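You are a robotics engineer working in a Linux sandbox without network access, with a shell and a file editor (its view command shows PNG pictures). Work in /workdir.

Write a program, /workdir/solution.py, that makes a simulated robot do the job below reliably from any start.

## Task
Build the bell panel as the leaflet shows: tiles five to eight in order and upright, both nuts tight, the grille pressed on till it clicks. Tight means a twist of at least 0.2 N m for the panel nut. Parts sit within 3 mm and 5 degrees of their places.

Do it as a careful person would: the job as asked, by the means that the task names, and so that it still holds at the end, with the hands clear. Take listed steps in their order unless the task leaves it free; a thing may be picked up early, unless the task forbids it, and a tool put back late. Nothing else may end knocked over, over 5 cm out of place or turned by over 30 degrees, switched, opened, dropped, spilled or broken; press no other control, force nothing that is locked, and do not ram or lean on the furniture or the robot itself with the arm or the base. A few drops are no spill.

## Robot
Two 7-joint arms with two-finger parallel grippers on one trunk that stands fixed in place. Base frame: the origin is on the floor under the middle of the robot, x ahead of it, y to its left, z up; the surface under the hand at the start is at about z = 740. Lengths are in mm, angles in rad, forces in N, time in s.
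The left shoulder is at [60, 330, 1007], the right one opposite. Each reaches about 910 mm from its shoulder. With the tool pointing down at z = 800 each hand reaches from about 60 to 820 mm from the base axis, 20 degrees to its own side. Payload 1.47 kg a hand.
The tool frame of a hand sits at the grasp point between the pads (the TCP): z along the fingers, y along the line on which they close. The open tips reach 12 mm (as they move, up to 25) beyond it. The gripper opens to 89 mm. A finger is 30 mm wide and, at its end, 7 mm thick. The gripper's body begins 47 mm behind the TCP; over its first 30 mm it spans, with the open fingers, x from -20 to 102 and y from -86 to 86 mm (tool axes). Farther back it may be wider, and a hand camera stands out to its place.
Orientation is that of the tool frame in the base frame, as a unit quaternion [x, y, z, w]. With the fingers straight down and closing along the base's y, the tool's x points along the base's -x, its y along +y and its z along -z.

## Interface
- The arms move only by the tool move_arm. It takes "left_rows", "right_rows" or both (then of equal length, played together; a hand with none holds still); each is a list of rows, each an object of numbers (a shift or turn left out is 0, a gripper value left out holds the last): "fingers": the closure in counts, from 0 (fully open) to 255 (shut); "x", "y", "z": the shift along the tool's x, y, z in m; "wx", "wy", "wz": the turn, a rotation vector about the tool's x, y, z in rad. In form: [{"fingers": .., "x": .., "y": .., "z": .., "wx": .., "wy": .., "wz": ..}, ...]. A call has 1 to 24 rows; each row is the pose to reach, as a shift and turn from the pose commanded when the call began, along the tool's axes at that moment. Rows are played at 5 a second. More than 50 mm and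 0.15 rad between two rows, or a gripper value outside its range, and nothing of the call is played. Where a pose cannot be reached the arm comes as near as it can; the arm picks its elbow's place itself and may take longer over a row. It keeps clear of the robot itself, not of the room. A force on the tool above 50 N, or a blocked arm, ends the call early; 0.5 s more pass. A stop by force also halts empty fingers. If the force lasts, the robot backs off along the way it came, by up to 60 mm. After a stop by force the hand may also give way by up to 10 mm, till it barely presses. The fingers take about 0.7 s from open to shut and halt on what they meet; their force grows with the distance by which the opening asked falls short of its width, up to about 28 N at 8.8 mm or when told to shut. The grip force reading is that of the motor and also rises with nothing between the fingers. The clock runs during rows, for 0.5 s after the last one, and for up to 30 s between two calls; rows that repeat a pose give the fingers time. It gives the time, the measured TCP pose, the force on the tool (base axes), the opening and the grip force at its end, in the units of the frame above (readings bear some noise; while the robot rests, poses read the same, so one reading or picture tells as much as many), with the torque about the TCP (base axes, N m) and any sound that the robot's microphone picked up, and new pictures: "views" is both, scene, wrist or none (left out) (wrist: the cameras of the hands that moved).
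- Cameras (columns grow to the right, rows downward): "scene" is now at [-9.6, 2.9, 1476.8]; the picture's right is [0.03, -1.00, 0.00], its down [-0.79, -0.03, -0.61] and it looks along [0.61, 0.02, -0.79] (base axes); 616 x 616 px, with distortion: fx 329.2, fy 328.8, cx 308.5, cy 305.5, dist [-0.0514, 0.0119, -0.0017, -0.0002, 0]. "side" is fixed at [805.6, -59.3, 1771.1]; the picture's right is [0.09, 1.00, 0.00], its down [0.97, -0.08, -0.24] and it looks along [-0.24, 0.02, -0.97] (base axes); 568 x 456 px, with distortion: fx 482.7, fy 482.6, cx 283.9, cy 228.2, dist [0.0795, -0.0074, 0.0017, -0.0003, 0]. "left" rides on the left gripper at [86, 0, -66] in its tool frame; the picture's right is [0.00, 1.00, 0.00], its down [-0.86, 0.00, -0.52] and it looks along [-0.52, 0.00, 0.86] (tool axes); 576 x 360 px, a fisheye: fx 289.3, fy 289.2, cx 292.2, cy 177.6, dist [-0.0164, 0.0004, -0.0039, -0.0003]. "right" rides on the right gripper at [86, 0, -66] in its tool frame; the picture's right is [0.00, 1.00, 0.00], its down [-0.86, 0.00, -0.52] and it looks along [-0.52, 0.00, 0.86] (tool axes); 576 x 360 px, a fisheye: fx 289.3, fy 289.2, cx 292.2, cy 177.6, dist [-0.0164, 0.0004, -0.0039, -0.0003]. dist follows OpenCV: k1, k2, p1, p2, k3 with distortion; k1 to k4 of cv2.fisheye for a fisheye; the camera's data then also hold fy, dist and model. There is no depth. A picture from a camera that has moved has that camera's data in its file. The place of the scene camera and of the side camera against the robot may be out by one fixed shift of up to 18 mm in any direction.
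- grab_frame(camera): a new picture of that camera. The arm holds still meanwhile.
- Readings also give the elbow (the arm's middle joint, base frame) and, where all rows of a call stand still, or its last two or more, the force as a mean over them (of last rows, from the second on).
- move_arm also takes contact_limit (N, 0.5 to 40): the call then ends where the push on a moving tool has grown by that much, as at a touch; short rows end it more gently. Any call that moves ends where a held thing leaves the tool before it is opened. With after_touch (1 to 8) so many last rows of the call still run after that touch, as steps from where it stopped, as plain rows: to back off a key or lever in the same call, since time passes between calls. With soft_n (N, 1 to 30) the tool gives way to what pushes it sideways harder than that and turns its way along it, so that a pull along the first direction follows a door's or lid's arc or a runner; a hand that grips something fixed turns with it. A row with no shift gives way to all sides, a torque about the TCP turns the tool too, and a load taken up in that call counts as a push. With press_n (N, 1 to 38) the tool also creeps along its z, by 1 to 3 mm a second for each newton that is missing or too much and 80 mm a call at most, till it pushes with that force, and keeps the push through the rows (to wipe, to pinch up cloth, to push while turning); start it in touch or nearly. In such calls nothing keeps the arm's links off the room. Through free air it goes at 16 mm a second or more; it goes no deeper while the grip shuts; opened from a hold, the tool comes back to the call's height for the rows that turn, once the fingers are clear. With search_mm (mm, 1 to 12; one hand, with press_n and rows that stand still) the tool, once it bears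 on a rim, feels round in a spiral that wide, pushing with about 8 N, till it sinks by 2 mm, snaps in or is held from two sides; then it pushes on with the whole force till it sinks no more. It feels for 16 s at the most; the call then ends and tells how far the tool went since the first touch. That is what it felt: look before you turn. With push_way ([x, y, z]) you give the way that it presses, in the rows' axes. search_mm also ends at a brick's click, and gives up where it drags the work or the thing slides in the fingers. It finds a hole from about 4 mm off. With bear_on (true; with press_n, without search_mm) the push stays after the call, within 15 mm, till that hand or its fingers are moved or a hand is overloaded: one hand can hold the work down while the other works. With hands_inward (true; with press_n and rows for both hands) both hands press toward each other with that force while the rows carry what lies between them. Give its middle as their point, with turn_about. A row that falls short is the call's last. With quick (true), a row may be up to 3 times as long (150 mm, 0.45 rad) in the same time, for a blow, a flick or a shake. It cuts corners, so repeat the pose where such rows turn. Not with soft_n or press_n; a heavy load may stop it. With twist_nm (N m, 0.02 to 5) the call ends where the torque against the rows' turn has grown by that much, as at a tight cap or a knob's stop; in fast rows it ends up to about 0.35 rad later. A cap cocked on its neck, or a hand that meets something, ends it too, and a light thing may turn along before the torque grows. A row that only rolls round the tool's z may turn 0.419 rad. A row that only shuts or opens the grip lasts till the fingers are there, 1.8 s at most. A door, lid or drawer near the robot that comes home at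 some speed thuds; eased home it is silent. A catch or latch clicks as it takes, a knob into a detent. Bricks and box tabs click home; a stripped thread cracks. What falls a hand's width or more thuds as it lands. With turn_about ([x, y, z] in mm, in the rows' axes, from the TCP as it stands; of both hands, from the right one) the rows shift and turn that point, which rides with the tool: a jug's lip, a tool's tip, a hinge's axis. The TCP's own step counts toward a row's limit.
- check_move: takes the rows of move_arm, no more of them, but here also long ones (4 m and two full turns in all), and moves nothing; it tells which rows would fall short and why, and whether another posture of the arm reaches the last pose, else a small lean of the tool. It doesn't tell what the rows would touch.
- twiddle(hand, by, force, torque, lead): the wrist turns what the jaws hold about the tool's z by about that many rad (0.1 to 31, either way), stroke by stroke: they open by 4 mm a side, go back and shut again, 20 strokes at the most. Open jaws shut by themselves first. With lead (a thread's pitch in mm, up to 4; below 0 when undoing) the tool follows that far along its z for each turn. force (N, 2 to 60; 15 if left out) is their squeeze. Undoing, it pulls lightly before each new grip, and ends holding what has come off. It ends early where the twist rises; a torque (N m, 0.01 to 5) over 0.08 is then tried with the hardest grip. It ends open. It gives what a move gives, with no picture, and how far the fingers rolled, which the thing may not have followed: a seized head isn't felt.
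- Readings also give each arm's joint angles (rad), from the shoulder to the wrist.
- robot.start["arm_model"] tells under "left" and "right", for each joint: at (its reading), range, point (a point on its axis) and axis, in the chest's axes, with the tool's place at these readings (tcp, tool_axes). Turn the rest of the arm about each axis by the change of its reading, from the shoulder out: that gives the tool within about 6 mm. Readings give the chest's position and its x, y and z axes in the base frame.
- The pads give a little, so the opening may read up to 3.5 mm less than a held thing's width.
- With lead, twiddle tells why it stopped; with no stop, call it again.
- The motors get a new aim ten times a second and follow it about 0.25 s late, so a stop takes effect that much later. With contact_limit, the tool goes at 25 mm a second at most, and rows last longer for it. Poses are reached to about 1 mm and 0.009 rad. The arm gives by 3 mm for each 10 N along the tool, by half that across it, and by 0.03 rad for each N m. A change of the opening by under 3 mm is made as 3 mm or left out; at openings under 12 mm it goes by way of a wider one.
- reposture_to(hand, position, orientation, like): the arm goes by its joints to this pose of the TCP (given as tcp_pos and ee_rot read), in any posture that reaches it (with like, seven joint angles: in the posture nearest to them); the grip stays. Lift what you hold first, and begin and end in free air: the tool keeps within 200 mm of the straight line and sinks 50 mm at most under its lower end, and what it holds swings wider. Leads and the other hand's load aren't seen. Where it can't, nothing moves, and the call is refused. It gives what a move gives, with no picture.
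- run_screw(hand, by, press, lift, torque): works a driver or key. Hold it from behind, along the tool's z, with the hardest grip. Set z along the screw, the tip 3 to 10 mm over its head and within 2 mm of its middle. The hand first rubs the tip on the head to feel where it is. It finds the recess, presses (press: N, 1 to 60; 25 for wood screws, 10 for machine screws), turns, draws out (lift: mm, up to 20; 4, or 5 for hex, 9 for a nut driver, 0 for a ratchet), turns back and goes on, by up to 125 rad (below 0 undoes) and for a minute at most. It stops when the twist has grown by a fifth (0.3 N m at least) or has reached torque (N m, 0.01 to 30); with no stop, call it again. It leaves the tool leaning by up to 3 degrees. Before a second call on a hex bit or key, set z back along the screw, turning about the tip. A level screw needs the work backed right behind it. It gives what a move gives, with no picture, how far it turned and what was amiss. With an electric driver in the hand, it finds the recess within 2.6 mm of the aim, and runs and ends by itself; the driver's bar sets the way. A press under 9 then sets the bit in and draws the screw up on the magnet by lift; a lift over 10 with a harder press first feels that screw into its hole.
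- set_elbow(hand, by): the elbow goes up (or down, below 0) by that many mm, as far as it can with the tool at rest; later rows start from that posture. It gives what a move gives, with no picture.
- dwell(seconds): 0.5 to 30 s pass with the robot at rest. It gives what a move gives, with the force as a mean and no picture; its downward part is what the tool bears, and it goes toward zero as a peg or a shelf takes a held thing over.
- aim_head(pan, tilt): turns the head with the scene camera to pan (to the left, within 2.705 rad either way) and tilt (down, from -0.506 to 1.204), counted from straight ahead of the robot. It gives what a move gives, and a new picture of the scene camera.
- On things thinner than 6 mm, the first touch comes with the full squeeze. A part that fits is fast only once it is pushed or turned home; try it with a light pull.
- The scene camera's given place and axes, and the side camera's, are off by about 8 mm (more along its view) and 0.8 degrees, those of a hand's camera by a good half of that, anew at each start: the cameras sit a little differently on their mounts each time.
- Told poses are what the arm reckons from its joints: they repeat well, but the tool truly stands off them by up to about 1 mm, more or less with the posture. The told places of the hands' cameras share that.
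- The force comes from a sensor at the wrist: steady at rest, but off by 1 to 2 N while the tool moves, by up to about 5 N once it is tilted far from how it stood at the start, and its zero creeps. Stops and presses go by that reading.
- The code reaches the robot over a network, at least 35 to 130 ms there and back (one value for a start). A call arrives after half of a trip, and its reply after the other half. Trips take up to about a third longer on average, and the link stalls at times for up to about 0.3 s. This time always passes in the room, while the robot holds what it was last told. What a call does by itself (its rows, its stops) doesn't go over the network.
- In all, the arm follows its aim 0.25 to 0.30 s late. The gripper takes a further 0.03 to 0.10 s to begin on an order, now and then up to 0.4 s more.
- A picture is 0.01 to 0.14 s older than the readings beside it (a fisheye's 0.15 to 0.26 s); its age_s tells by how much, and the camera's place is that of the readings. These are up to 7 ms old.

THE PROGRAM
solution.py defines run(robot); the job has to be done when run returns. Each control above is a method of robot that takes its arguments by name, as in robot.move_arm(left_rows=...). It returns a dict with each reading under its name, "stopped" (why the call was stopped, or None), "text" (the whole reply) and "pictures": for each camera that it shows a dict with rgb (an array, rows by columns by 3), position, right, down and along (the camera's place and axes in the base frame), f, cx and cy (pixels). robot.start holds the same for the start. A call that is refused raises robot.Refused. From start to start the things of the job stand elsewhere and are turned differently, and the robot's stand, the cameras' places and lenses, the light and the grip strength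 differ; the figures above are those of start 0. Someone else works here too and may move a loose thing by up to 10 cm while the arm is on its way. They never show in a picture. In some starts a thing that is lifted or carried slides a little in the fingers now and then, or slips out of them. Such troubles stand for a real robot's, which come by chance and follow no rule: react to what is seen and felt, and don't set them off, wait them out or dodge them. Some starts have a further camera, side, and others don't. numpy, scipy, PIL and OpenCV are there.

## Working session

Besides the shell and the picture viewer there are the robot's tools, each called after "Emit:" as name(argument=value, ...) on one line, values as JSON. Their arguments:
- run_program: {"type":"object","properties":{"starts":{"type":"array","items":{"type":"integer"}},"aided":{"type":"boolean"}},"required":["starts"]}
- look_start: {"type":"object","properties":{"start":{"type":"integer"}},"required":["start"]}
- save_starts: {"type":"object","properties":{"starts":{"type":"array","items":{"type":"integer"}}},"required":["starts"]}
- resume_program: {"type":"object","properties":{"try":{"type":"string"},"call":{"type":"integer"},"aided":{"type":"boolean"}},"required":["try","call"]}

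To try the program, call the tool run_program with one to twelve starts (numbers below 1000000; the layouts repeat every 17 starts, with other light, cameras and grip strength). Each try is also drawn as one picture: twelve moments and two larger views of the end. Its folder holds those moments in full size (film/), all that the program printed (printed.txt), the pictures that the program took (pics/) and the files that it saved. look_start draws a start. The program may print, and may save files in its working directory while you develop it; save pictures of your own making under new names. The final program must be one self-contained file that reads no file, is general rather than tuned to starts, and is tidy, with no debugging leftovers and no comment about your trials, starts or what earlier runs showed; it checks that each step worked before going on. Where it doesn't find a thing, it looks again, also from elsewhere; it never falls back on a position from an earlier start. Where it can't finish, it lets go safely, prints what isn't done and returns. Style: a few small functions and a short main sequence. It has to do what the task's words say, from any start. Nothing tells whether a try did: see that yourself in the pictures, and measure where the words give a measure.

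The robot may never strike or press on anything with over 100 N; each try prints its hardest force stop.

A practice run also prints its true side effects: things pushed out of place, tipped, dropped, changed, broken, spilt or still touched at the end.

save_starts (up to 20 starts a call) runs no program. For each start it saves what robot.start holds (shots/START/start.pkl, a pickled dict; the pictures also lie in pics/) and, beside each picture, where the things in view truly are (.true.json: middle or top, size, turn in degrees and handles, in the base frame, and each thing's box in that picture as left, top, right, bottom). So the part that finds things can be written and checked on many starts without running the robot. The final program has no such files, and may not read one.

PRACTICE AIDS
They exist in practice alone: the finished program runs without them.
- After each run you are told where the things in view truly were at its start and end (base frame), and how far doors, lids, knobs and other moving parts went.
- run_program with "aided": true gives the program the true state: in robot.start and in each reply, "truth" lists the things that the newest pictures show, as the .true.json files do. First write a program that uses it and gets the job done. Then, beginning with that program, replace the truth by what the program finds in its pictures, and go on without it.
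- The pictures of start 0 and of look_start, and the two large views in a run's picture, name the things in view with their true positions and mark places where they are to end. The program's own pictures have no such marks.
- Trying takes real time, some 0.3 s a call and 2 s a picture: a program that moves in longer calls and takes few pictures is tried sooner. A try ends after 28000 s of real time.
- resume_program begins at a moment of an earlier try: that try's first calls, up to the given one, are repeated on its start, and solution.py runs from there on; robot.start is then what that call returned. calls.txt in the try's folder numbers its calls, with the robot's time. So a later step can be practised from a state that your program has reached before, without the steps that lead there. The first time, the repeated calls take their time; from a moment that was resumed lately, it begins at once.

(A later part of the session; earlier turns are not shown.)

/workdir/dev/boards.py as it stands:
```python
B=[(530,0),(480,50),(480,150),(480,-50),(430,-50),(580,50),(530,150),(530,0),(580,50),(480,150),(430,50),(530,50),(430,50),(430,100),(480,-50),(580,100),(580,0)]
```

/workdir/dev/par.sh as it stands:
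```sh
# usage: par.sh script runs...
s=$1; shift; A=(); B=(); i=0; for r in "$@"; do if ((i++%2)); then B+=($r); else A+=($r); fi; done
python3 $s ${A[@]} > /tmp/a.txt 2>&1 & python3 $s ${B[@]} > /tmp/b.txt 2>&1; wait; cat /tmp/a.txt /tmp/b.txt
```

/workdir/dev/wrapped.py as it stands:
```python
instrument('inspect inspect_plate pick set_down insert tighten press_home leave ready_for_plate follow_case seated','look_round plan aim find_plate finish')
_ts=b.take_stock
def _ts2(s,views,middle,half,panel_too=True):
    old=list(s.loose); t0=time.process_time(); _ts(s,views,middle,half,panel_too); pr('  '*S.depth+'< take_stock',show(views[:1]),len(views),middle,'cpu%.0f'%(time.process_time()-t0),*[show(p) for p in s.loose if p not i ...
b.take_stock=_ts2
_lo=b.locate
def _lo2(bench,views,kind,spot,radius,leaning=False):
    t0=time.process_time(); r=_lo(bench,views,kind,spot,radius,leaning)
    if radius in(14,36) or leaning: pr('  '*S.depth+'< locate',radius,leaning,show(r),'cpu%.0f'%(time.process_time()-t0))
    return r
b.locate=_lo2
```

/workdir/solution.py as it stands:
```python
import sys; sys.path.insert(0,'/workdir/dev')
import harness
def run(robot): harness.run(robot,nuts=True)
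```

```bash
cd /workdir && sed -n 1000,1440p dev/bell.py
```

```text
        spot = bench.plate[:3, 3]
        plate = find_plate(bench, look_round(bench, spot, height))
        if plate.edges > 0.5 and height < 900 and norm(plate.place - spot) < 70:
            return plate
    raise Stuck("the plate was not found")


def inspect(bench, step):
    """Finds a loose part for this step and measures it from close by."""
    bench.ruled_out, found = list(bench.hopeless), []
    for seen in candidates(bench, step.kind, bench.seat(step)):
        bench.forget(seen)
        views = look_round(bench, seen.place, max(832, seen.place[2] + 68))
        for radius, leaning, enough in ((14, False, SURE), (36, False, LIKELY), (24, True, LIKELY)):
            part = locate(bench, views, step.kind, seen.place, radius, leaning)
            found += [part] if part.quality > POSSIBLE and bench.new(part, 0) else []
            if part in found and part.quality > enough:
                break
        if any(part.quality > LIKELY for part in found):
            break
        bench.ruled_out += [seen] if seen.quality else []
    if not found:
        raise Stuck(f"no {step.name} was found within reach")
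    part = max(found, key=lambda fit: fit.quality)
    bench.loose.append(part)
    return part


def follow_case(bench):
    """Looks whether the case still stands where it did, and follows it if it doesn't."""
    arm = bench.nearest_arms(bench.case[:3, 3])[0]
    kind, was = ("plate", arm.case @ PLATE_STEP.seat) if PLATE_STEP in bench.fitted else ("case", arm.case)
    if views := look_round(bench, was[:3, 3], 890):
        frame = scan(views, SHAPES[kind], [was @ turned(Z, way) for way in range(-21, 22, 3)], 110)[0]
        fit = Fit(views, kind, refine(views, SHAPES[kind], frame, FLAT, reach=8))
        if fit.edges > max(0.5, Fit(views, kind, was).edges + 0.1):
            for holder in (bench, *bench.arms):
                holder.case = fit.pose @ inv(was) @ holder.case


def seated(bench, views, step):
    """Whether the views, or failing them a look from all sides, show the step's part in its seat."""
    covers = bench.covers() + [(SHAPES[s.kind], bench.case @ s.seat) for s in bench.fitted if s is not step]
    for again in (False, True):
        views = look_round(bench, bench.seat(step), 850) if again else views
        frame = refine(views, SHAPES[step.kind], bench.case @ step.seat, IN_SEAT, covers) if views else np.eye(4)
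        if Fit(views, step.kind, frame, covers).edges > 0.35 and norm(frame[:3, 3] - bench.seat(step)) < 3:
            if step.kind not in TILES or np.argmax([digit_evidence(views, step.kind, f) for f in flips(frame)]) == 0:
                return True
    return False


# ---------------------------------------------------------------- ways to hold a part

GRIP_DEPTH = {"button": 10, "nut": 8.5, "grille": 7.5, "plate": 9.5}
ROOM_TO_PICK, ROOM_TO_LEAVE, LEAST_ROOM = 13, 7, 6


def top_holds(kind):
    """Tool poses, in the part's frame, that hold it squarely by its top; each with the width held."""
    shape = SHAPES[kind]
    grip = np.array([0, -6 if kind == "plate" else 0, shape.corners[:, 2].max() - GRIP_DEPTH.get(kind, 7)])
    for way in range(0, 360, 15 if shape.round else 90):
        hold = turned(Z, way) @ turned(Y, 180)
        width = round(2 * shape.depth(grip[None] + Z, hold[None, :3, 1])[0])
        yield pose(grip + tip_reach(width) * Z) @ hold, width


def closing_lines(part):
    """The level directions in which fingers can close on a part."""
    lines, axis = [line for line in part.pose[:3, :3].T if abs(line[2]) < 0.5], part.pose[:3, 2]
    if SHAPES[part.kind].round and 5 < tilt(part.pose) < 175:
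        lines = [unit(np.cross(Z, axis))] + [line for line in lines if abs(line @ axis) > 0.9]
    elif SHAPES[part.kind].round:
        lines = [(part.pose @ turned(Z, way))[:3, 0] for way in range(0, 180, 30)]
    return lines + [-line for line in lines]


def as_it_lies(part):
    return resting(part.kind, pose(turn=part.pose[:3, :3]))


def endings(part, line):
    """The attitudes in which a part that is held across this line can be left, each with a cost."""
    shape, across = SHAPES[part.kind], line @ part.pose[:3, :3]
    if abs(across[2]) > 0.5:
        return [(as_it_lies(part), 25)]
    lean = np.degrees(np.arctan2(np.cross(Z, part.pose[:3, 2]) @ line, part.pose[2, 2]))
    foot = shape.depth(np.array([[0, 0, shape.corners[:, 2].min() + 0.1]]), np.cross(Z, across)[None])[0]
    safe = 0.5 * np.degrees(np.arctan2(foot, -shape.corners[:, 2].min()))
    ends = [(0, 0)]
    if abs(lean) > 45:
        ends += [(left, left / 12) for left in (6, 12, 18) if left < safe] + [(90, 20)]
    if abs(lean) > 135:
        ends += [(102, 21), (180, 24)]
    return [(resting(part.kind, turned(across, np.sign(lean) * end)), cost) for end, cost in ends]


def flank_of(shape, across):
    """Points of a shape's middle plane over which fingers closing this way can meet it, and half its width there."""
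    plane = np.array([X, Y] if abs(across[2]) > 0.5 else [np.cross(Z, across), Z])
    flank = grid(np.arange(-28, 29), np.arange(-13, 13) + 0.5) @ plane
    half = np.minimum(*(shape.depth(flank, np.tile(way, (len(flank), 1))) for way in (across, -across)))
    return flank[half > 0.6 * half.max()], half[half > 0.6 * half.max()]


def side_holds(part, heights, room):
    """Holds at any pitch that let a part be picked up and then set down standing, or failing that lying.

    Gives for each its cost, the tool's pose in the part's frame, the width held and the attitude to end in."""
    shape, inward = SHAPES[part.kind], inv(part.pose)[:3, :3]
    shifts = grid(np.arange(-12, 13, 2.0), [0], np.arange(-8, 13, 1.0))
    for line in closing_lines(part):
        (flank, half), ends = flank_of(shape, inward @ line), endings(part, line)
        by_ends, plumb = abs((inward @ line)[2]) > 0.5, unit(line * line[2] - Z)
        for pitch in range(-35, 66, 10 if by_ends else 5) if len(half) else ():
            turn = inward @ np.array([np.cross(line, plumb), line, plumb]).T @ turned(Y, pitch)[:3, :3]
            spots = flank @ turn - shifts[:, None]
            inside = np.minimum(15 - np.abs(spots[..., 0]), -spots[..., 2])
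            widths = np.where(inside > -1.5, half, 0).max(1)
            touch = (inside > 0.5) & (half > widths[:, None] - 0.02)
            firm = np.sqrt(touch.sum(1)) * (1 if shape.round and not by_ends else 0.3) - 0.03 * norm(shifts, axis=1)
            for width in np.unique(np.round(2 * widths[firm > 1.7])):
                places = (shifts - tip_reach(width) * Z) @ turn.T
                hand = hand_points(round(width + room)) @ turn.T + places[:, None]
                free = (headroom(heights, apply(part.pose, hand)).min(1) > 1.5) & (np.round(2 * widths) == width)
                for attitude, cost in ends:
                    score = np.minimum(firm, 3.2) * (free & ((hand @ attitude[2, :3]).min(1) + attitude[2, 3] > 1.5))
                    if score.max() > 1.7:
                        best = (score + 0.01 * firm).argmax()
                        slant = (pitch / 60) ** 2 + ((180 - tilt(attitude @ pose(turn=turn))) / 60) ** 2
                        yield cost + slant - score[best], pose(places[best], turn), width, attitude


def rough_holds(part):
    """Holds from straight above, in any direction, that only serve to get a part out of a tight spot."""
    corners = apply(part.pose, SHAPES[part.kind].corners)
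    for way, aside, depth in grid(range(0, 360, 15), (0, -13, 13), (9, 5)):
        tool = pointing_down((*part.place[:2], corners[:, 2].max() - depth + tip_reach(20)), way) @ pose(aside * X)
        width = round(2 * np.abs(apply(inv(tool), corners)[:, 1]).max())
        yield width / 5 + abs(aside) / 13 - depth / 4, inv(part.pose) @ tool, width, as_it_lies(part)


# ---------------------------------------------------------------- planning a grasp

class Carry:
    """One grasp: an arm takes a step's part, and carries it to a seat or else leaves it in an attitude."""

    def __init__(self, arm, part, step, hold, width, room, seat=None, attitude=None, rough=False):
        self.arm, self.part, self.step, self.hold, self.width, self.room = arm, part, step, hold, width, room
        self.seat, self.rough = seat, rough
        self.attitude = resting(part.kind, np.eye(4)) if attitude is None else attitude

    def held(self):
        return len(self.arm.load) > 0 and abs(self.arm.opening - self.width + 0.5) < 2.5

    def above(self, tool):
        return hovering(tool, self.width, self.arm.load)


def plan_fitting(bench, part, step, room):
    """The best way to carry a part straight to its seat; None if there is none."""
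    if tilt(part.pose) > (3 if part.kind == "nut" else 40):
        return None
    heights, plans, seating = bench.heights(without=part), [(1e6, None)], {}
    for arm, (hold, width) in itertools.product(bench.arms, top_holds(part.kind)):
        tool = part.pose @ hold
        taking = pose_cost(arm, tool, width + room, heights) if abs(tool[2, 1]) < 0.35 else np.inf
        for seat in step.seats() if taking < np.inf else ():
            key, seat = (arm, round(heading(seat @ hold)) % 360, width), arm.case @ seat
            if key not in seating:
                seating[key] = pose_cost(arm, seat @ hold, width + ROOM_TO_LEAVE, heights)
            swing = norm(rotvec(seat @ inv(part.pose)))
            reach = norm((seat[:3, 3] - arm.shoulder)[:2]) + norm((part.place - arm.shoulder)[:2])
            cost = taking + seating[key] + 5 * abs(tool[2, 1]) + width / 10 + swing / 10 + reach / 500
            plans.append((cost, Carry(arm, part, step, hold, width, room, seat)))
    return min(plans, key=lambda plan: plan[0])[1]


def free_spots(bench, part, step, heights):
    """Bare spots on the board that the arm nearest the part's seat reaches well, the handiest first."""
    seat = bench.seat(step)
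    spots = apply(bench.board, grid(range(-120, 121, 30), range(-310, 311, 31), [0]))
    room = cv2.distanceTransform((heights < BOARD + 2).astype(np.uint8), cv2.DIST_L2, 5)
    room = room[spots[:, 1].astype(int) + 800, spots[:, 0].astype(int)] - SHAPES[part.kind].corners.max()
    reach = norm((spots - bench.nearest_arms(seat)[0].shoulder)[:, :2], axis=1)
    order = np.argsort(norm(spots - part.place, axis=1) + norm(spots - seat, axis=1) - 6 * np.minimum(room, 55))
    return [spots[i] for i in order if room[i] > 22 and 280 < reach[i] < 660]


def set_downs(carry, heights):
    """Poses on free spots in which a held part can be left, and righted further if it lies; the handiest first."""
    bench, part, attitude = carry.arm.bench, carry.part, carry.attitude
    if part.kind == "plate":
        yield bench.board @ PLATE_ON_BOARD
        return
    lying, righting = tilt(attitude) > 45, []
    if lying:
        holds = side_holds(Fit([], part.kind, pose((500, 0, BOARD)) @ attitude), 0 * heights + BOARD, ROOM_TO_PICK)
        righting = sorted((h for h in holds if tilt(h[3]) < tilt(attitude) - 44), key=lambda h: h[0])[:10]
    for spot in free_spots(bench, part, carry.step, heights)[:24]:
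        frames = [pose(spot) @ turned(Z, way) @ attitude for way in range(0, 360, 30)]
        costs = [pose_cost(carry.arm, frame @ carry.hold, carry.width + ROOM_TO_PICK, heights)
                 + 0.2 * norm(rotvec(frame @ inv(part.pose))) for frame in frames]
        for frame in (frames[i] for i in np.argsort(costs) if costs[i] < 3.5):
            if not lying or any(pose_cost(arm, frame @ hold, width + ROOM_TO_PICK, heights) < 2
                                for arm in bench.arms for _, hold, width, _ in righting):
                yield frame


def plan_shifting(bench, part, step, room, rough=False):
    """The best way to stand a part up on a free spot, or to bring it nearer to that; None if there is none."""
    heights, plans = bench.heights(without=part), []
    holds = rough_holds(part) if rough else side_holds(part, heights, room)
    for (cost, hold, width, attitude), arm in itertools.product(holds, bench.arms):
        cost += norm(part.place - arm.shoulder) / 300 + pose_cost(arm, part.pose @ hold, width + room, heights)
        plans += [(cost, Carry(arm, part, step, hold, width, room, None, attitude, rough))] if cost < np.inf else []
    carries = (carry for _, carry in sorted(plans, key=lambda plan: plan[0]))
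    return next((carry for carry in carries for _ in set_downs(carry, heights)), None)


def plan(bench, part, step):
    """The next grasp for a part, less and less exacting as grasps miss; None if there is none."""
    if step is PLATE_STEP:
        return plan_fitting(bench, part, step, ROOM_TO_PICK) or plan_fitting(bench, part, step, LEAST_ROOM)
    for room in (ROOM_TO_PICK, LEAST_ROOM) if bench.misses < 4 else ():
        carry = plan_fitting(bench, part, step, room) if bench.misses < 2 else None
        if carry := carry or plan_shifting(bench, part, step, room):
            return carry
    return plan_shifting(bench, part, step, LEAST_ROOM, rough=True)


# ---------------------------------------------------------------- handling

def let_go(arm, opening):
    arm.grip(opening)
    arm.load = NOTHING
    arm.move(hovering(arm.aim, arm.opening))


def pick(carry):
    """Takes the part and lifts it; tells whether it is then in the hand."""
    arm, tool, opening = carry.arm, carry.part.pose @ carry.hold, carry.width + carry.room
    rest(arm.other)
    arm.grip(opening)
    if travel(arm, hovering(tool, arm.opening)) and arm.feel(tool) < 2:
        if carry.seat is not None:
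            carry.hold = carry.hold @ pose(apply(inv(tool), arm.tool[:3, 3]) * (1, 0, 1))
        arm.load = apply(inv(carry.hold), SHAPES[carry.part.kind].corners)
        arm.grip(0)
        carry.width = max(arm.opening, 8) if carry.rough else carry.width
        if carry.held() and arm.feel(raised(arm.aim, 14), limit=6) > -3:
            arm.move(carry.above(arm.aim), pace=20)
            if carry.held():
                arm.bench.forget(carry.part)
                return True
    let_go(arm, max(opening, arm.opening + ROOM_TO_LEAVE * bool(len(arm.load))))
    arm.failures.append(tool)
    return False


def leave(carry, room=None):
    """Notes the part as lying under the hand, opens the fingers by so much if at all, and takes the hand away."""
    arm, frame = carry.arm, carry.arm.tool @ inv(carry.hold)
    frame[2, 3], arm.bench.last_top = min(frame[2, 3], CASE + 12), frame[:3, 2]
    if carry.step is PLATE_STEP:
        arm.bench.plate = frame
    else:
        arm.bench.loose.append(Fit([], carry.part.kind, frame))
    let_go(arm, carry.width + room if room else arm.opening)


def set_down(carry):
    """Leaves the held part on a free spot of the board, or failing that where it was taken."""
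    arm = carry.arm
    for frame in itertools.chain(set_downs(carry, arm.bench.heights(without=carry.part)), [carry.part.pose]):
        tool = frame @ carry.hold
        there = travel(arm, carry.above(tool))
        if not carry.held():
            return leave(carry)
        if there and arm.feel(raised(tool, -2), limit=3) < (16 if carry.rough else 9):
            return leave(carry, ROOM_TO_PICK)
        arm.move(carry.above(arm.aim))
    raise Stuck(f"there is no room to set the {carry.step.name} down")


def aim(carry):
    """Corrects the hold by a picture that shows both the held part and what takes it; gives the tool's goal."""
    arm, kind, seat, view = carry.arm, carry.part.kind, carry.seat, carry.arm.look()
    frame, give = arm.tool @ inv(carry.hold), IN_GRIP[:5] + (0.05 if kind == "plate" else IN_GRIP[5],)
    seen = refine([view], SHAPES[kind], frame, give, axes=arm.tool[:3, :3], reach=8)
    if Fit([view], kind, seen).edges > max(0.5, Fit([view], kind, frame).edges + 0.1):
        frame, carry.hold = seen, inv(seen) @ arm.tool
    if kind not in ("plate", "nut"):
        taker, base = ("plate", arm.case @ PLATE_STEP.seat) if kind == "grille" else ("case", arm.case)
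        covers = [(SHAPES[s.kind], arm.case @ s.seat) for s in arm.bench.fitted if s is not PLATE_STEP]
        covers.append((SHAPES[kind], frame))
        seen = refine([view], SHAPES[taker], base, LEVEL, covers)
        if Fit([view], taker, seen, covers).edges > 0.5:
            seat = raised(seen, (base - seen)[2, 3]) @ inv(base) @ seat
    return seat @ carry.hold


def insert(carry):
    """Lowers the held part into its seat, feeling for the hole if need be; tells whether it is in."""
    arm, step = carry.arm, carry.step
    for _ in range(3):
        if not travel(arm, carry.above(carry.seat @ carry.hold)) or not carry.held():
            return False
        tool = aim(carry)
        arm.move(raised(tool, step.entry + 5), pace=10, contact_limit=4)
        left = arm.feel(raised(tool, -3), limit=6) - 3
        if left > step.slack and carry.held():
            arm.play([{"z": 0.0}] * 4, press_n=8, search_mm=4)
            left = arm.tool[2, 3] - tool[2, 3]
        if left < step.slack:
            return carry.held()
        arm.move(carry.above(arm.tool), pace=15)
    return False


def tighten(arm, seat):
    """Runs a nut down its stud, setting the fingers to it anew every two strokes; tells whether it is tight."""
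    stops = 0
    for _ in range(16):
        if abs(arm.opening - 37) > 3:
            arm.grip(37)
        arm.feel(pointing_down(seat + (2 + tip_reach(26)) * Z, heading(arm.aim) + 180), limit=8)
        arm.note(arm.robot.twiddle(hand=arm.side, by=5.2, force=15, torque=0.3, lead=1.0))
        stops = stops + 1 if "torque" in arm.stopped else 0
        if stops == 2:
            return True
    return False


def press_home(arm, seat):
    """Presses the grille with the finger tips till it clicks; tells whether it did."""
    arm.grip(18)
    arm.feel(pointing_down(seat + (3 + tip_reach(18)) * Z, heading(arm.aim) + 180))
    for force in (18, 28, 38):
        if not arm.clicked:
            arm.play([{"z": 0.0}] * 8, press_n=force)
    return arm.clicked


def finish(arm, step):
    """Makes fast the part under the hand, which is in its seat; tells whether it then sits as it should."""
    make_fast = {"nut": tighten, "grille": press_home}.get(step.kind)
    fast = not make_fast or make_fast(arm, (arm.case @ step.seat)[:3, 3])
    arm.move(raised(hovering(arm.aim, arm.opening), 10))
    arm.grip(OPEN)
    return fast and seated(arm.bench, [arm.look()], step)


def fit(carry):
    """Puts the held part in its place and makes it fast; tells whether that worked."""
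    carry.arm.clicked = False
    if insert(carry):
        leave(carry, ROOM_TO_LEAVE)
        if finish(carry.arm, carry.step):
            return True
    elif carry.held():
        set_down(carry)
    else:
        leave(carry)
    follow_case(carry.arm.bench)
    return False


# ---------------------------------------------------------------- the job

def attempt(bench, step):
    """Brings a step as far on as one grasp can; tells whether the step is done."""
    part = inspect_plate(bench) if step is PLATE_STEP else inspect(bench, step)
    if step.met_by(inv(bench.case) @ part.pose):
        return finish(bench.nearest_arms(part.place)[0], step)
    carry = plan(bench, part, step)
    if not carry and step is PLATE_STEP:
        raise Stuck("no hand can get hold of the plate")
    if not carry or step is not PLATE_STEP and bench.misses > (5 if part.quality > SURE else 2):
        bench.forget(part)
        bench.misses, bench.hopeless = 0, bench.hopeless + [part]
        return False
    bench.misses = 0 if pick(carry) else bench.misses + 1
    if not bench.misses and carry.seat is None:
        set_down(carry)
    return not bench.misses and carry.seat is not None and fit(carry)


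def ready_for_plate(bench):
    """Looks over the pockets before the plate covers them; what is out of its seat counts as loose again."""
    if norm((bench.plate - bench.case)[:2, 3]) > 120:
        views = look_round(bench, bench.case[:3, 3], 870)
        for step in [step for step in POCKETS if not seated(bench, views, step)]:
            bench.fitted.remove(step)
            bench.loose.append(Fit([], step.kind, bench.case @ step.seat))
    return bench.steps_left()[0] is PLATE_STEP


def do_step(bench, step):
    """Does one step of the leaflet, looking again and trying again where something goes wrong."""
    bench.misses, bench.hopeless = 0, []
    for arm in bench.arms:
        arm.failures = []
    for _ in range(16):
        if step is PLATE_STEP and not ready_for_plate(bench):
            return
        if attempt(bench, step):
            bench.forget(bench.known(step.kind, bench.seat(step)))
            bench.fitted.append(step)
            return
    raise Stuck(f"the {step.name} would not go into its place")


def clear_hands(bench):
    """Lets down whatever is still held and takes both hands away."""
    for arm in bench.arms:
        if len(arm.load):
            arm.feel(raised(arm.aim, -100), limit=3)
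            let_go(arm, arm.opening + ROOM_TO_LEAVE)
    for arm in bench.arms if bench.board is not None else ():
        rest(arm)


def run(robot):
    bench = Bench(robot)
    try:
        find_bench(bench)
        survey(bench)
        for _ in range(2 * len(STEPS)):
            if bench.steps_left():
                do_step(bench, bench.steps_left()[0])
    except Exception as reason:
        print("Stopped:", reason)
    clear_hands(bench)
    left = [step.name for step in bench.steps_left()]
    print("Not fitted: " + ", ".join(left) if left else "The bell panel is built.")
```

```bash
cd /workdir && cat dev/harness.py && cat dev/sum.py && cat dev/t_plan.py
```

```text
"""Development wrapper: logs calls, estimates against truth, and saves state and views."""
import os,sys,pickle,time,shutil,traceback,importlib.util,resource
os.environ['OMP_NUM_THREADS']=os.environ['OPENBLAS_NUM_THREADS']='1'
import numpy as np, cv2
cv2.setNumThreads(1)
shutil.copy('/workdir/dev/bell.py','bell_used.py')
spec=importlib.util.spec_from_file_location('bell','bell_used.py'); b=importlib.util.module_from_spec(spec); sys.modules['bell']=b; spec.loader.exec_module(b)
np.set_printoptions(precision=1,suppress=True,linewidth=200)
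LOG=open('log.txt','w')
def pr(*a): print(*a,file=LOG,flush=True)
KIND={'door speaker':'speaker','panel lamp':'lamp','flat five tile':'5','flat six tile':'6','flat seven tile':'7','flat eight tile':'8','bell button':'button','panel nut':'nut','speaker grille':'grille','bell face plate':'plate','bell panel case':'case','brown work board':'board'}
class S: n=0; clock=0; truth={}; views=0; press=None; depth=0
def take_truth(r):
    T=r.get('truth')
    if T:
        T=T['things'] if isinstance(T,dict) else T
        S.truth=[t for t in T if t['name'] in KIND]
def vs_truth(kind,frame):
    c=[t for t in S.truth if KIND[t['name']]==kind and 'centre' in t]
    if not c: return ''
    t=min(c,key=lambda t:np.linalg.norm(frame[:3,3]-t['centre']))
    return 'err %s true T%d y%d'%(frame[:3,3]-t['centre'],t['tilt'],t['yaw'])
def fp(f): return '%s T%.0f y%.0f'%(f[:3,3],b.tilt(f),b.heading(f))
def show(v):
    if isinstance(v,np.ndarray): return fp(v) if v.shape==(4,4) else str(v) if v.size<8 else 'arr'
    if isinstance(v,b.Fit): return '<%s %s e%.2f p%.2f %s>'%(v.kind,fp(v.pose),v.edges,v.paint,vs_truth(v.kind,v.pose))
    if isinstance(v,b.Arm): return v.side
    if isinstance(v,b.Bench): return ''
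    if isinstance(v,b.Carry): return '{%s %s %s room%d w%d pitch%d%s}'%(v.arm.side,v.part.kind,'seat' if v.seat is not None else 'toT%d'%b.tilt(v.attitude),v.room,v.width,180-b.tilt(v.part.pose@v.hold),' ROUGH' if v.rough else '')
    if isinstance(v,b.Step): return 'step-'+v.kind
    if isinstance(v,b.View): return 'v%d'%v.number
    if isinstance(v,(list,tuple)): return '('+', '.join(map(show,v[:6]))+(' ..%d'%len(v) if len(v)>6 else '')+')'
    if isinstance(v,float): return '%.2f'%v
    return str(v)[:40]
class Robot:
    def __init__(s,r): s.r=r; s.start=r.start; s.Refused=r.Refused; take_truth(r.start)
    def __getattr__(s,name):
        def call(**k):
            S.n+=1
            try: r=getattr(s.r,name)(**k)
            except s.r.Refused as e: pr('  '*S.depth+'#%d %s REFUSED %s'%(S.n,name,str(e)[:200])); raise
            S.clock=r.get('clock',S.clock); take_truth(r)
            side=k.get('hand') or ('left' if 'left_rows' in k else 'right')
            odd={x:v for x,v in r.items() if not x.startswith(('left','right','chest','head')) and x not in('text','pictures','truth','clock','stopped') and v}
            key=str({x:v for x,v in odd.items() if 'hardest' in x})
            if key==S.press: odd={x:v for x,v in odd.items() if 'hardest' not in x}
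            S.press=key
            opts={x:v for x,v in k.items() if x in('contact_limit','press_n','search_mm','by','torque','twist_nm','soft_n')}
            if side+'_tcp_pos' in r:
                pr('  '*S.depth+'.%d t%.0f %s %s %s o%.1f F%s j7 %.1f j3 %.1f'%(S.n,S.clock,name[:4],side[0],np.array(r[side+'_tcp_pos']),r[side+'_opening'],np.array(r[side+'_contact_force']),r[side+'_joint angles'][6],r[side+'_joint angles'][2]),opts or '',('STOP '+r['stopped'][:150]) if r.get('stopped') else '',('ODD %s'%odd) if odd else '')
            return r
        return call
def wrap(cls,name,quiet=False):
    f=getattr(cls,name,None)
    if f is None: return
    def g(*a,**k):
        args=a[1:] if isinstance(cls,type) else a
        if not quiet: pr('  '*S.depth+'> %s %s'%(name,show(args)))
        S.depth+=1; t0=time.process_time()
        try: r=f(*a,**k)
        finally: S.depth-=1
        dt=time.process_time()-t0
        pr('  '*S.depth+'< %s %s %s%s'%(name,show(args) if quiet else '',show(r),' cpu%.0f'%dt if dt>2 else ''))
        return r
    setattr(cls,name,g)
os.makedirs('views',exist_ok=True)
init=b.View.__init__
def view_init(s,picture,camera,tool,opening):
    init(s,picture,camera,tool,opening); s.number=S.views; S.views+=1
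    p=dict(picture); p['rgb']=cv2.imencode('.png',picture['rgb'])[1]
    pickle.dump(dict(pic=p,tool=tool,opening=opening,truth=S.truth,call=S.n,side=[a.side for a in S.bench.arms if a.camera is camera][0]),open('views/%03d.pkl'%s.number,'wb'))
b.View.__init__=view_init
def save_state(name):
    w=S.bench
    pickle.dump(dict(call=S.n,bench=dict(board=w.board,case=w.case,plate=w.plate,loose=[(p.kind,p.pose) for p in w.loose],fitted=[b.STEPS.index(s) for s in w.fitted]),cams={a.side:(a.camera.mount,a.camera.white) for a in w.arms},cases={a.side:a.case for a in w.arms},start={k:v for k,v in S.start.items() if k in('arm_model','chest position')}),open('state_%s.pkl'%name,'wb'))
def load_state(w,d):
    B=d['bench']; w.board,w.case,w.plate=B['board'],B['case'],B['plate']; w.loose=[b.Fit([],k,p) for k,p in B['loose']]; w.fitted=[b.STEPS[i] for i in B['fitted']]
    for a in w.arms: a.camera.mount,a.camera.white=d['cams'][a.side]; a.case=d['cases'][a.side]
    for a in w.arms: a.resting=a.posture(b.rest_pose(a))
winit=b.Bench.__init__
def bench_init(s,robot): winit(s,robot); S.bench=s
b.Bench.__init__=bench_init
do=b.do_step
def do2(s,step):
    save_state('%02d'%b.STEPS.index(step)); pr('=== step %d %s at call %d, clock %.0f, real %.0f, cpu %.0f, rss %d'%(b.STEPS.index(step),step.kind,S.n,S.clock,time.time()-S.t0,time.process_time(),resource.getrusage(0).ru_maxrss/1e3))
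    try: return do(s,step)
    except Exception: pr(traceback.format_exc()); raise
b.do_step=do2
know=b.survey
def know2(s):
    try: know(s)
    except Exception: pr(traceback.format_exc()); raise
    pr('case',fp(s.case),vs_truth('case',s.case),'board',fp(s.board),'plate',fp(s.plate))
    for a in s.arms: pr(a.side,a.camera.mount[:3,3],b.rotvec(a.camera.mount)*1000,a.camera.white)
    for p in s.loose: pr('  ',show(p))
b.survey=know2
def instrument(loud,quiet):
    for n in loud.split(): wrap(b,n)
    for n in quiet.split(): wrap(b,n,True)
exec(open('/workdir/dev/wrapped.py').read())
def inject(drops,seed):
    """Opens the fingers over the panel, once for each listed step."""
    rng=np.random.default_rng(seed); insert=b.insert; drops=list(drops)
    def insert2(carry):
        i=b.STEPS.index(carry.step); arm=carry.arm
        if i in drops:
            drops.remove(i); off=np.r_[rng.uniform(-1,1,2)*(22,30),rng.uniform(0,15)]
            if b.travel(arm,b.pose(off)@carry.above(carry.seat@carry.hold)) and carry.held():
                pr('INJECTED drop',off); arm.grip(carry.width+12); arm.grip(0); arm.load=b.NOTHING; return False
        return insert(carry)
    b.insert=insert2
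def run(robot,state=None,last=None,nuts=False,drops=None):
    number=int(os.getcwd().split('start')[-1].split('_')[0])
    if isinstance(state,dict): state,last=state[number]; state='/workdir/runs/%s/state_%s.pkl'%tuple(state.split(':'))
    if drops and number in drops: inject(drops[number],number)
    S.t0=time.time()
    if state:
        d=pickle.load(open(state,'rb')); S.n=d['call']; robot.start.update({k:v for k,v in d['start'].items() if k not in robot.start})
        b.find_bench=lambda s:load_state(s,d); b.survey=lambda s:None
    if last is not None:
        left=b.Bench.steps_left; b.Bench.steps_left=lambda s:[x for x in left(s) if b.STEPS.index(x)<=last]
    S.start=robot.start
    try: b.run(Robot(robot))
    except Exception: pr(traceback.format_exc()); print('CRASH',traceback.format_exc()[-300:])
    pr('=== end at call %d, clock %.0f, real %.0f, cpu %.0f, fitted %d'%(S.n,S.clock,time.time()-S.t0,time.process_time(),len(S.bench.fitted)))
    if nuts and len(S.bench.fitted)==14: check_nuts(S.bench)
def check_nuts(w):
    for step in b.STEPS[11:13]:
        arm=w.nearest_arms(w.seat(step))[0]; b.rest(arm.other); seat=arm.case@step.seat
        def yaw():
            arm.look(); return [t['yaw'] for t in S.truth if t['name']=='panel nut' and np.linalg.norm(t['centre']-seat[:3,3])<10]
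        bearing=np.degrees(np.arctan2(*(seat[:3,3]-arm.shoulder)[1::-1]))+180
        arm.grip(37); tool=b.pointing_down(seat[:3,3]+(1.6+b.tip_reach(26))*b.Z,bearing)
        b.travel(arm,b.raised(tool,30)); arm.feel(tool); arm.grip(0); y0=yaw(); out=[]
        for k in range(10):
            r=arm.play([{'wz':-0.004*(1+k//3)}]*3); out.append('%.2f'%r[arm.side+'_ft_torque'][2])
        pr('NUTCHECK',y0,yaw(),*out)
        b.let_go(arm,37)
import sys,re,itertools
for run in sys.argv[1:]:
    L=open(run+'/log.txt').read().split('\n'); out=[]; cur=None
    for l in L:
        t=l.strip()
        if t.startswith('=== step'): cur=[t.split()[3]]; out.append(cur)
        elif t.startswith('=== end'): out.append([t[4:]]); cur=None
        elif t.startswith('NUTCHECK'): out.append([t])
        elif 'Traceback' in t: out.append(['CRASH'])
        elif cur is not None:
            if t.startswith('> follow_case'): cur.append('FOLLOW')
            elif t.startswith('< plan') and t.split(' cpu')[0].endswith('None'): cur.append('NOPLAN')
            elif t.startswith('< plan') and 'ROUGH' in t: cur.append('ROUGH')
            elif t.startswith('< plan') and 'room6' in t: cur.append('narrow')
            elif t.startswith('INJECTED'): cur.append('inj')
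            elif t.startswith('< locate 24 True'): cur.append('lean')
            elif t.startswith('< ready_for_plate') and 'False' in t: cur.append('RECHECK')
            elif t.startswith('< take_stock'): cur.append('stock')
            elif t.startswith('< pick') and 'False' in t: cur.append('MISS')
            elif t.startswith('> set_down'): cur.append('shift')
            elif 'left the tool' in t and 'press_n' not in t: cur.append('SLIP')
            elif t.startswith('< insert') and 'False' in t: cur.append('NOINSERT')
            elif 'search_mm' in t: cur.append('spiral')
            elif t.startswith('< seated') and 'False' in t: cur.append('unseen')
            elif t.startswith('< tighten') and 'False' in t: cur.append('NOTTIGHT')
            elif t.startswith('< press_home') and 'False' in t: cur.append('NOSNAP')
            elif 'hardest' in t: cur.append('PRESS'+t[t.index('so far'):][7:16])
            elif 'REFUSED' in t: cur.append('ref')
            elif 'STOP' in t and 'left the tool' not in t and 'contact_limit' not in t and 'twid' not in t and 'press_n' not in t: cur.append('STOP')
            if 'heard' in t and 'snap' not in t: cur.append(t[t.index('heard')+8:][:12])
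    print(run[5:],' '.join(c[0]+('[%s]'%','.join(k+('*%d'%n if (n:=len(list(g)))>1 else '') for k,g in itertools.groupby(c[1:])) if c[1:] else '') for c in out))
import sys,pickle,time,json,glob; sys.path.insert(0,'/workdir/dev')
from bell import *
np.set_printoptions(precision=0,suppress=True,linewidth=200)
exec(open('/workdir/dev/boards.py').read())
def kind_of(n):
    for k,v in (('five','5'),('six','6'),('seven','7'),('eight','8'),('lamp','lamp'),('grille','grille'),('door speaker','speaker'),('button','button'),('nut','nut')):
        if k in n and 'letter' not in n: return v
def things(i):
    seen={}
    for f in glob.glob(f'/workdir/shots/{i}/pics/*.true.json'):
        for t in json.load(open(f))['things']:
            if 'yaw' in t and kind_of(t['name']): seen[(t['name'],tuple(t['centre']))]=t
    return list(seen.values())
class Rb:
    class Refused(Exception): pass
def world(i,rng):
    Rb.start=pickle.load(open(f'/workdir/shots/{i}/start.pkl','rb')); w=Bench(Rb)
    board=pose((*B[i],BOARD)); w.board,w.case,w.plate=board,board@CASE_ON_BOARD,board@PLATE_ON_BOARD
    for a in w.arms: a.resting=a.posture(rest_pose(a))
    for a in w.arms: a.case=w.case
    for t in things(i):
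        k=kind_of(t['name']); c=np.array(t['centre'],float); T=t['tilt']
        if T==0: att=turned(Z,t['yaw'])
        else:
            o=(c[:2]-B[i])/(160,350); o=np.where(abs(o)==abs(o).max(),np.sign(o),0); a=np.degrees(np.arctan2(o[1],o[0]))+(rng.uniform(-45,45) if T>45 else 0)
            att=turned(Z,a)@turned(Y,T)
            if not SHAPES[k].round:
                att=min([att@turned(Z,b) for b in rng.permutation([0,90,180,270])],key=lambda A:round(abs(resting(k,A,c,TABLE)[2,3]-c[2])))
            c=resting(k,att,c,TABLE)[:3,3] if T>45 else c
        w.loose.append(Fit([],k,pose(c)@att))
    return w
def simulate(w,verbose=True):
    out=[]; ok=True
    for step in STEPS:
        t0=time.time(); seat=(w.case@step.seat)[:3,3]
        if step.kind=='plate': part=Fit([],'plate',w.plate)
        else:
            c=[p for p in w.loose if p.kind==step.kind]
            if not c: continue
            part=min(c,key=lambda p:norm(p.place-seat))
        s='%s'%step.kind+('(T%d)'%tilt(part.pose) if tilt(part.pose)>1 else '')
        for n in range(5):
            p=plan(w,part,step)
            if not p: s+=' STUCK@%s'%part.place; ok=False; break
            if p.room<13: s+='!rough' if p.rough else '!narrow'
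            if p.seat is not None: s+=' '+p.arm.side[0].upper(); break
            arm,hold,width=p.arm,p.hold,p.width
            f=next(set_downs(p,w.heights(without=part)))
            s+=' %s[%d>%d,w%d,T%d]'%(arm.side[0],180-tilt(part.pose@hold),180-tilt(f@hold),width,tilt(f))
            if tilt(f)<45: f=resting(part.kind,turned(Z,heading(f)),f[:3,3],BOARD)
            part.pose=f; part.place=f[:3,3]
        else: s+=' LOOP'; ok=False
        w.loose=[p for p in w.loose if p is not part]; w.fitted.append(step)
        out.append(s+(' %.0fs'%(time.time()-t0) if time.time()-t0>2 else ''))
    return ok,out
if __name__=='__main__':
    for i in map(int,sys.argv[1:]):
        w=world(i,np.random.default_rng(i)); t0=time.time(); ok,out=simulate(w); print(i,'OK' if ok else 'FAIL','%.0fs'%(time.time()-t0),'; '.join(out),flush=True)
```

```bash
cd /workdir && export OMP_NUM_THREADS=1 OPENBLAS_NUM_THREADS=1 && time bash dev/par.sh dev/t_plan.py $(seq 0 16)
```

```text
0 OK 4s speaker R; lamp R; 5 L; 6 L; 7 R; 8 L; button L; button L; button L; button(T90) l[15>69,w20,T5] L; plate L; nut R; nut R; grille R
2 OK 11s speaker(T26) r[10>17,w40,T0] L; lamp R; 5(T90) l[25>65,w20,T0] L; 6(T90) l[20>20,w20,T90] l[30>60,w20,T0] L 4s; 7 L; 8 l[0>0,w26,T0] R; button L; button L; button L; button L; plate L; nut L; nut R; grille R
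4 OK 25s speaker R; lamp(T90)!rough r[0>0,w36,T90] r[20>64,w32,T6] R 7s; 5 L; 6 L; 7(T90) r[15>63,w26,T11] L; 8(T90) l[25>65,w26,T0] L; button L; button L; button L; button l[5>5,w16,T0] L 8s; plate R; nut(T90) r[20>20,w26,T89] l[25>64,w26,T0] L 6s; nut R; grille R
6 OK 9s speaker(T27) R; lamp r[0>0,w32,T0] L; 5(T90) l[25>65,w20,T0] L; 6 L; 7 L; 8 L; button L; button L; button L; button(T106) l[10>6,w20,T89] l[10>67,w20,T11] L 4s; plate L; nut L; nut R; grille L
8 OK 12s speaker R; lamp(T90) r[20>64,w32,T6] L; 5(T90) l[25>65,w20,T0] L; 6 L; 7(T90) l[30>30,w20,T90] r[15>69,w20,T6] R 6s; 8 L; button L; button R; button L; button L; plate L; nut L; nut R; grille(T18) r[20>39,w56,T0] R
10 OK 10s speaker R; lamp R; 5(T90) l[35>37,w20,T18] L; 6 L; 7 L; 8 L; button L; button L; button L; button(T100) l[20>68,w20,T11] L; plate L; nut R; nut r[5>5,w26,T0] R 5s; grille(T25) L
12 OK 8s speaker R; lamp R; 5 L; 6 L; 7 l[10>10,w20,T0] L; 8 L; button L; button L; button L; button(T103) l[20>33,w20,T89] r[15>68,w20,T5] R 4s; plate L; nut L; nut R; grille R
14 OK 8s speaker R; lamp R; 5 L; 6 L; 7(T90) r[20>20,w26,T90] l[35>55,w26,T0] L 5s; 8 L; button L; button L; button L; button(T100) l[20>68,w20,T11] L; plate R; nut R; nut R; grille R
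16 OK 9s speaker R; lamp R; 5 L; 6 L; 7 L; 8 R; button L; button L; button L; button L; plate L; nut r[0>0,w26,T0] L 5s; nut R; grille(T25) r[20>45,w56,T0] R
1 OK 5s speaker R; lamp R; 5 L; 6 L; 7 L; 8 L; button L; button L; button L; button(T90) l[15>69,w20,T5] L; plate L; nut(T30) r[15>16,w26,T0] L; nut R; grille R
3 OK 8s speaker R; lamp R; 5(T90) r[25>65,w26,T0] L; 6(T90) l[10>10,w20,T90] l[25>65,w20,T0] L 5s; 7 L; 8 L; button L; button L; button L; button L; plate R; nut R; nut R; grille(T22) L
5 OK 13s speaker(T32) r[20>53,w40,T0] R; lamp r[0>0,w32,T0] L; 5 L; 6(T90) l[15>69,w26,T6] L; 7 L; 8 r[10>10,w26,T0] R; button L; button L; button L; button L; plate L; nut r[10>10,w26,T0] L 4s; nut(T29) r[10>20,w26,T0] R; grille R
7 OK 5s speaker R; lamp R; 5 L; 6 L; 7(T90) l[20>64,w26,T6] L; 8 L; button L; button L; button L; button L; plate L; nut R; nut R; grille(T22) R
9 OK 4s speaker L; lamp R; 5 L; 6 L; 7 L; 8 L; button L; button L; button L; button(T90) l[15>69,w20,T5] L; plate L; nut L; nut R; grille(T19) R
11 OK 5s speaker R; lamp(T90) r[30>54,w32,T6] R; 5 L; 6 L; 7 L; 8 L; button L; button L; button L; button L; plate L; nut L; nut R; grille(T19) r[5>15,w56,T0] R
13 OK 8s speaker L; lamp R; 5 L; 6 L; 7 L; 8(T90) l[35>35,w20,T89] r[35>55,w20,T0] L 4s; button L; button L; button L; button(T90) l[15>69,w20,T5] L; plate L; nut R; nut R; grille(T18) R
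15 OK 5s speaker L; lamp r[0>0,w32,T0] L; 5 L; 6 L; 7 L; 8 L; button L; button L; button L; button L; plate L; nut L; nut R; grille(T25) r[20>45,w56,T0] L
real	1m37.982s
user	2m18.173s
sys	0m6.528s
```

```bash
cd /workdir && cp solution.py dev/stub.py && cp dev/bell.py solution.py && cp dev/bell.py dev/bell_020.py && python3 -c "import solution"
```

```text
(no output)
```

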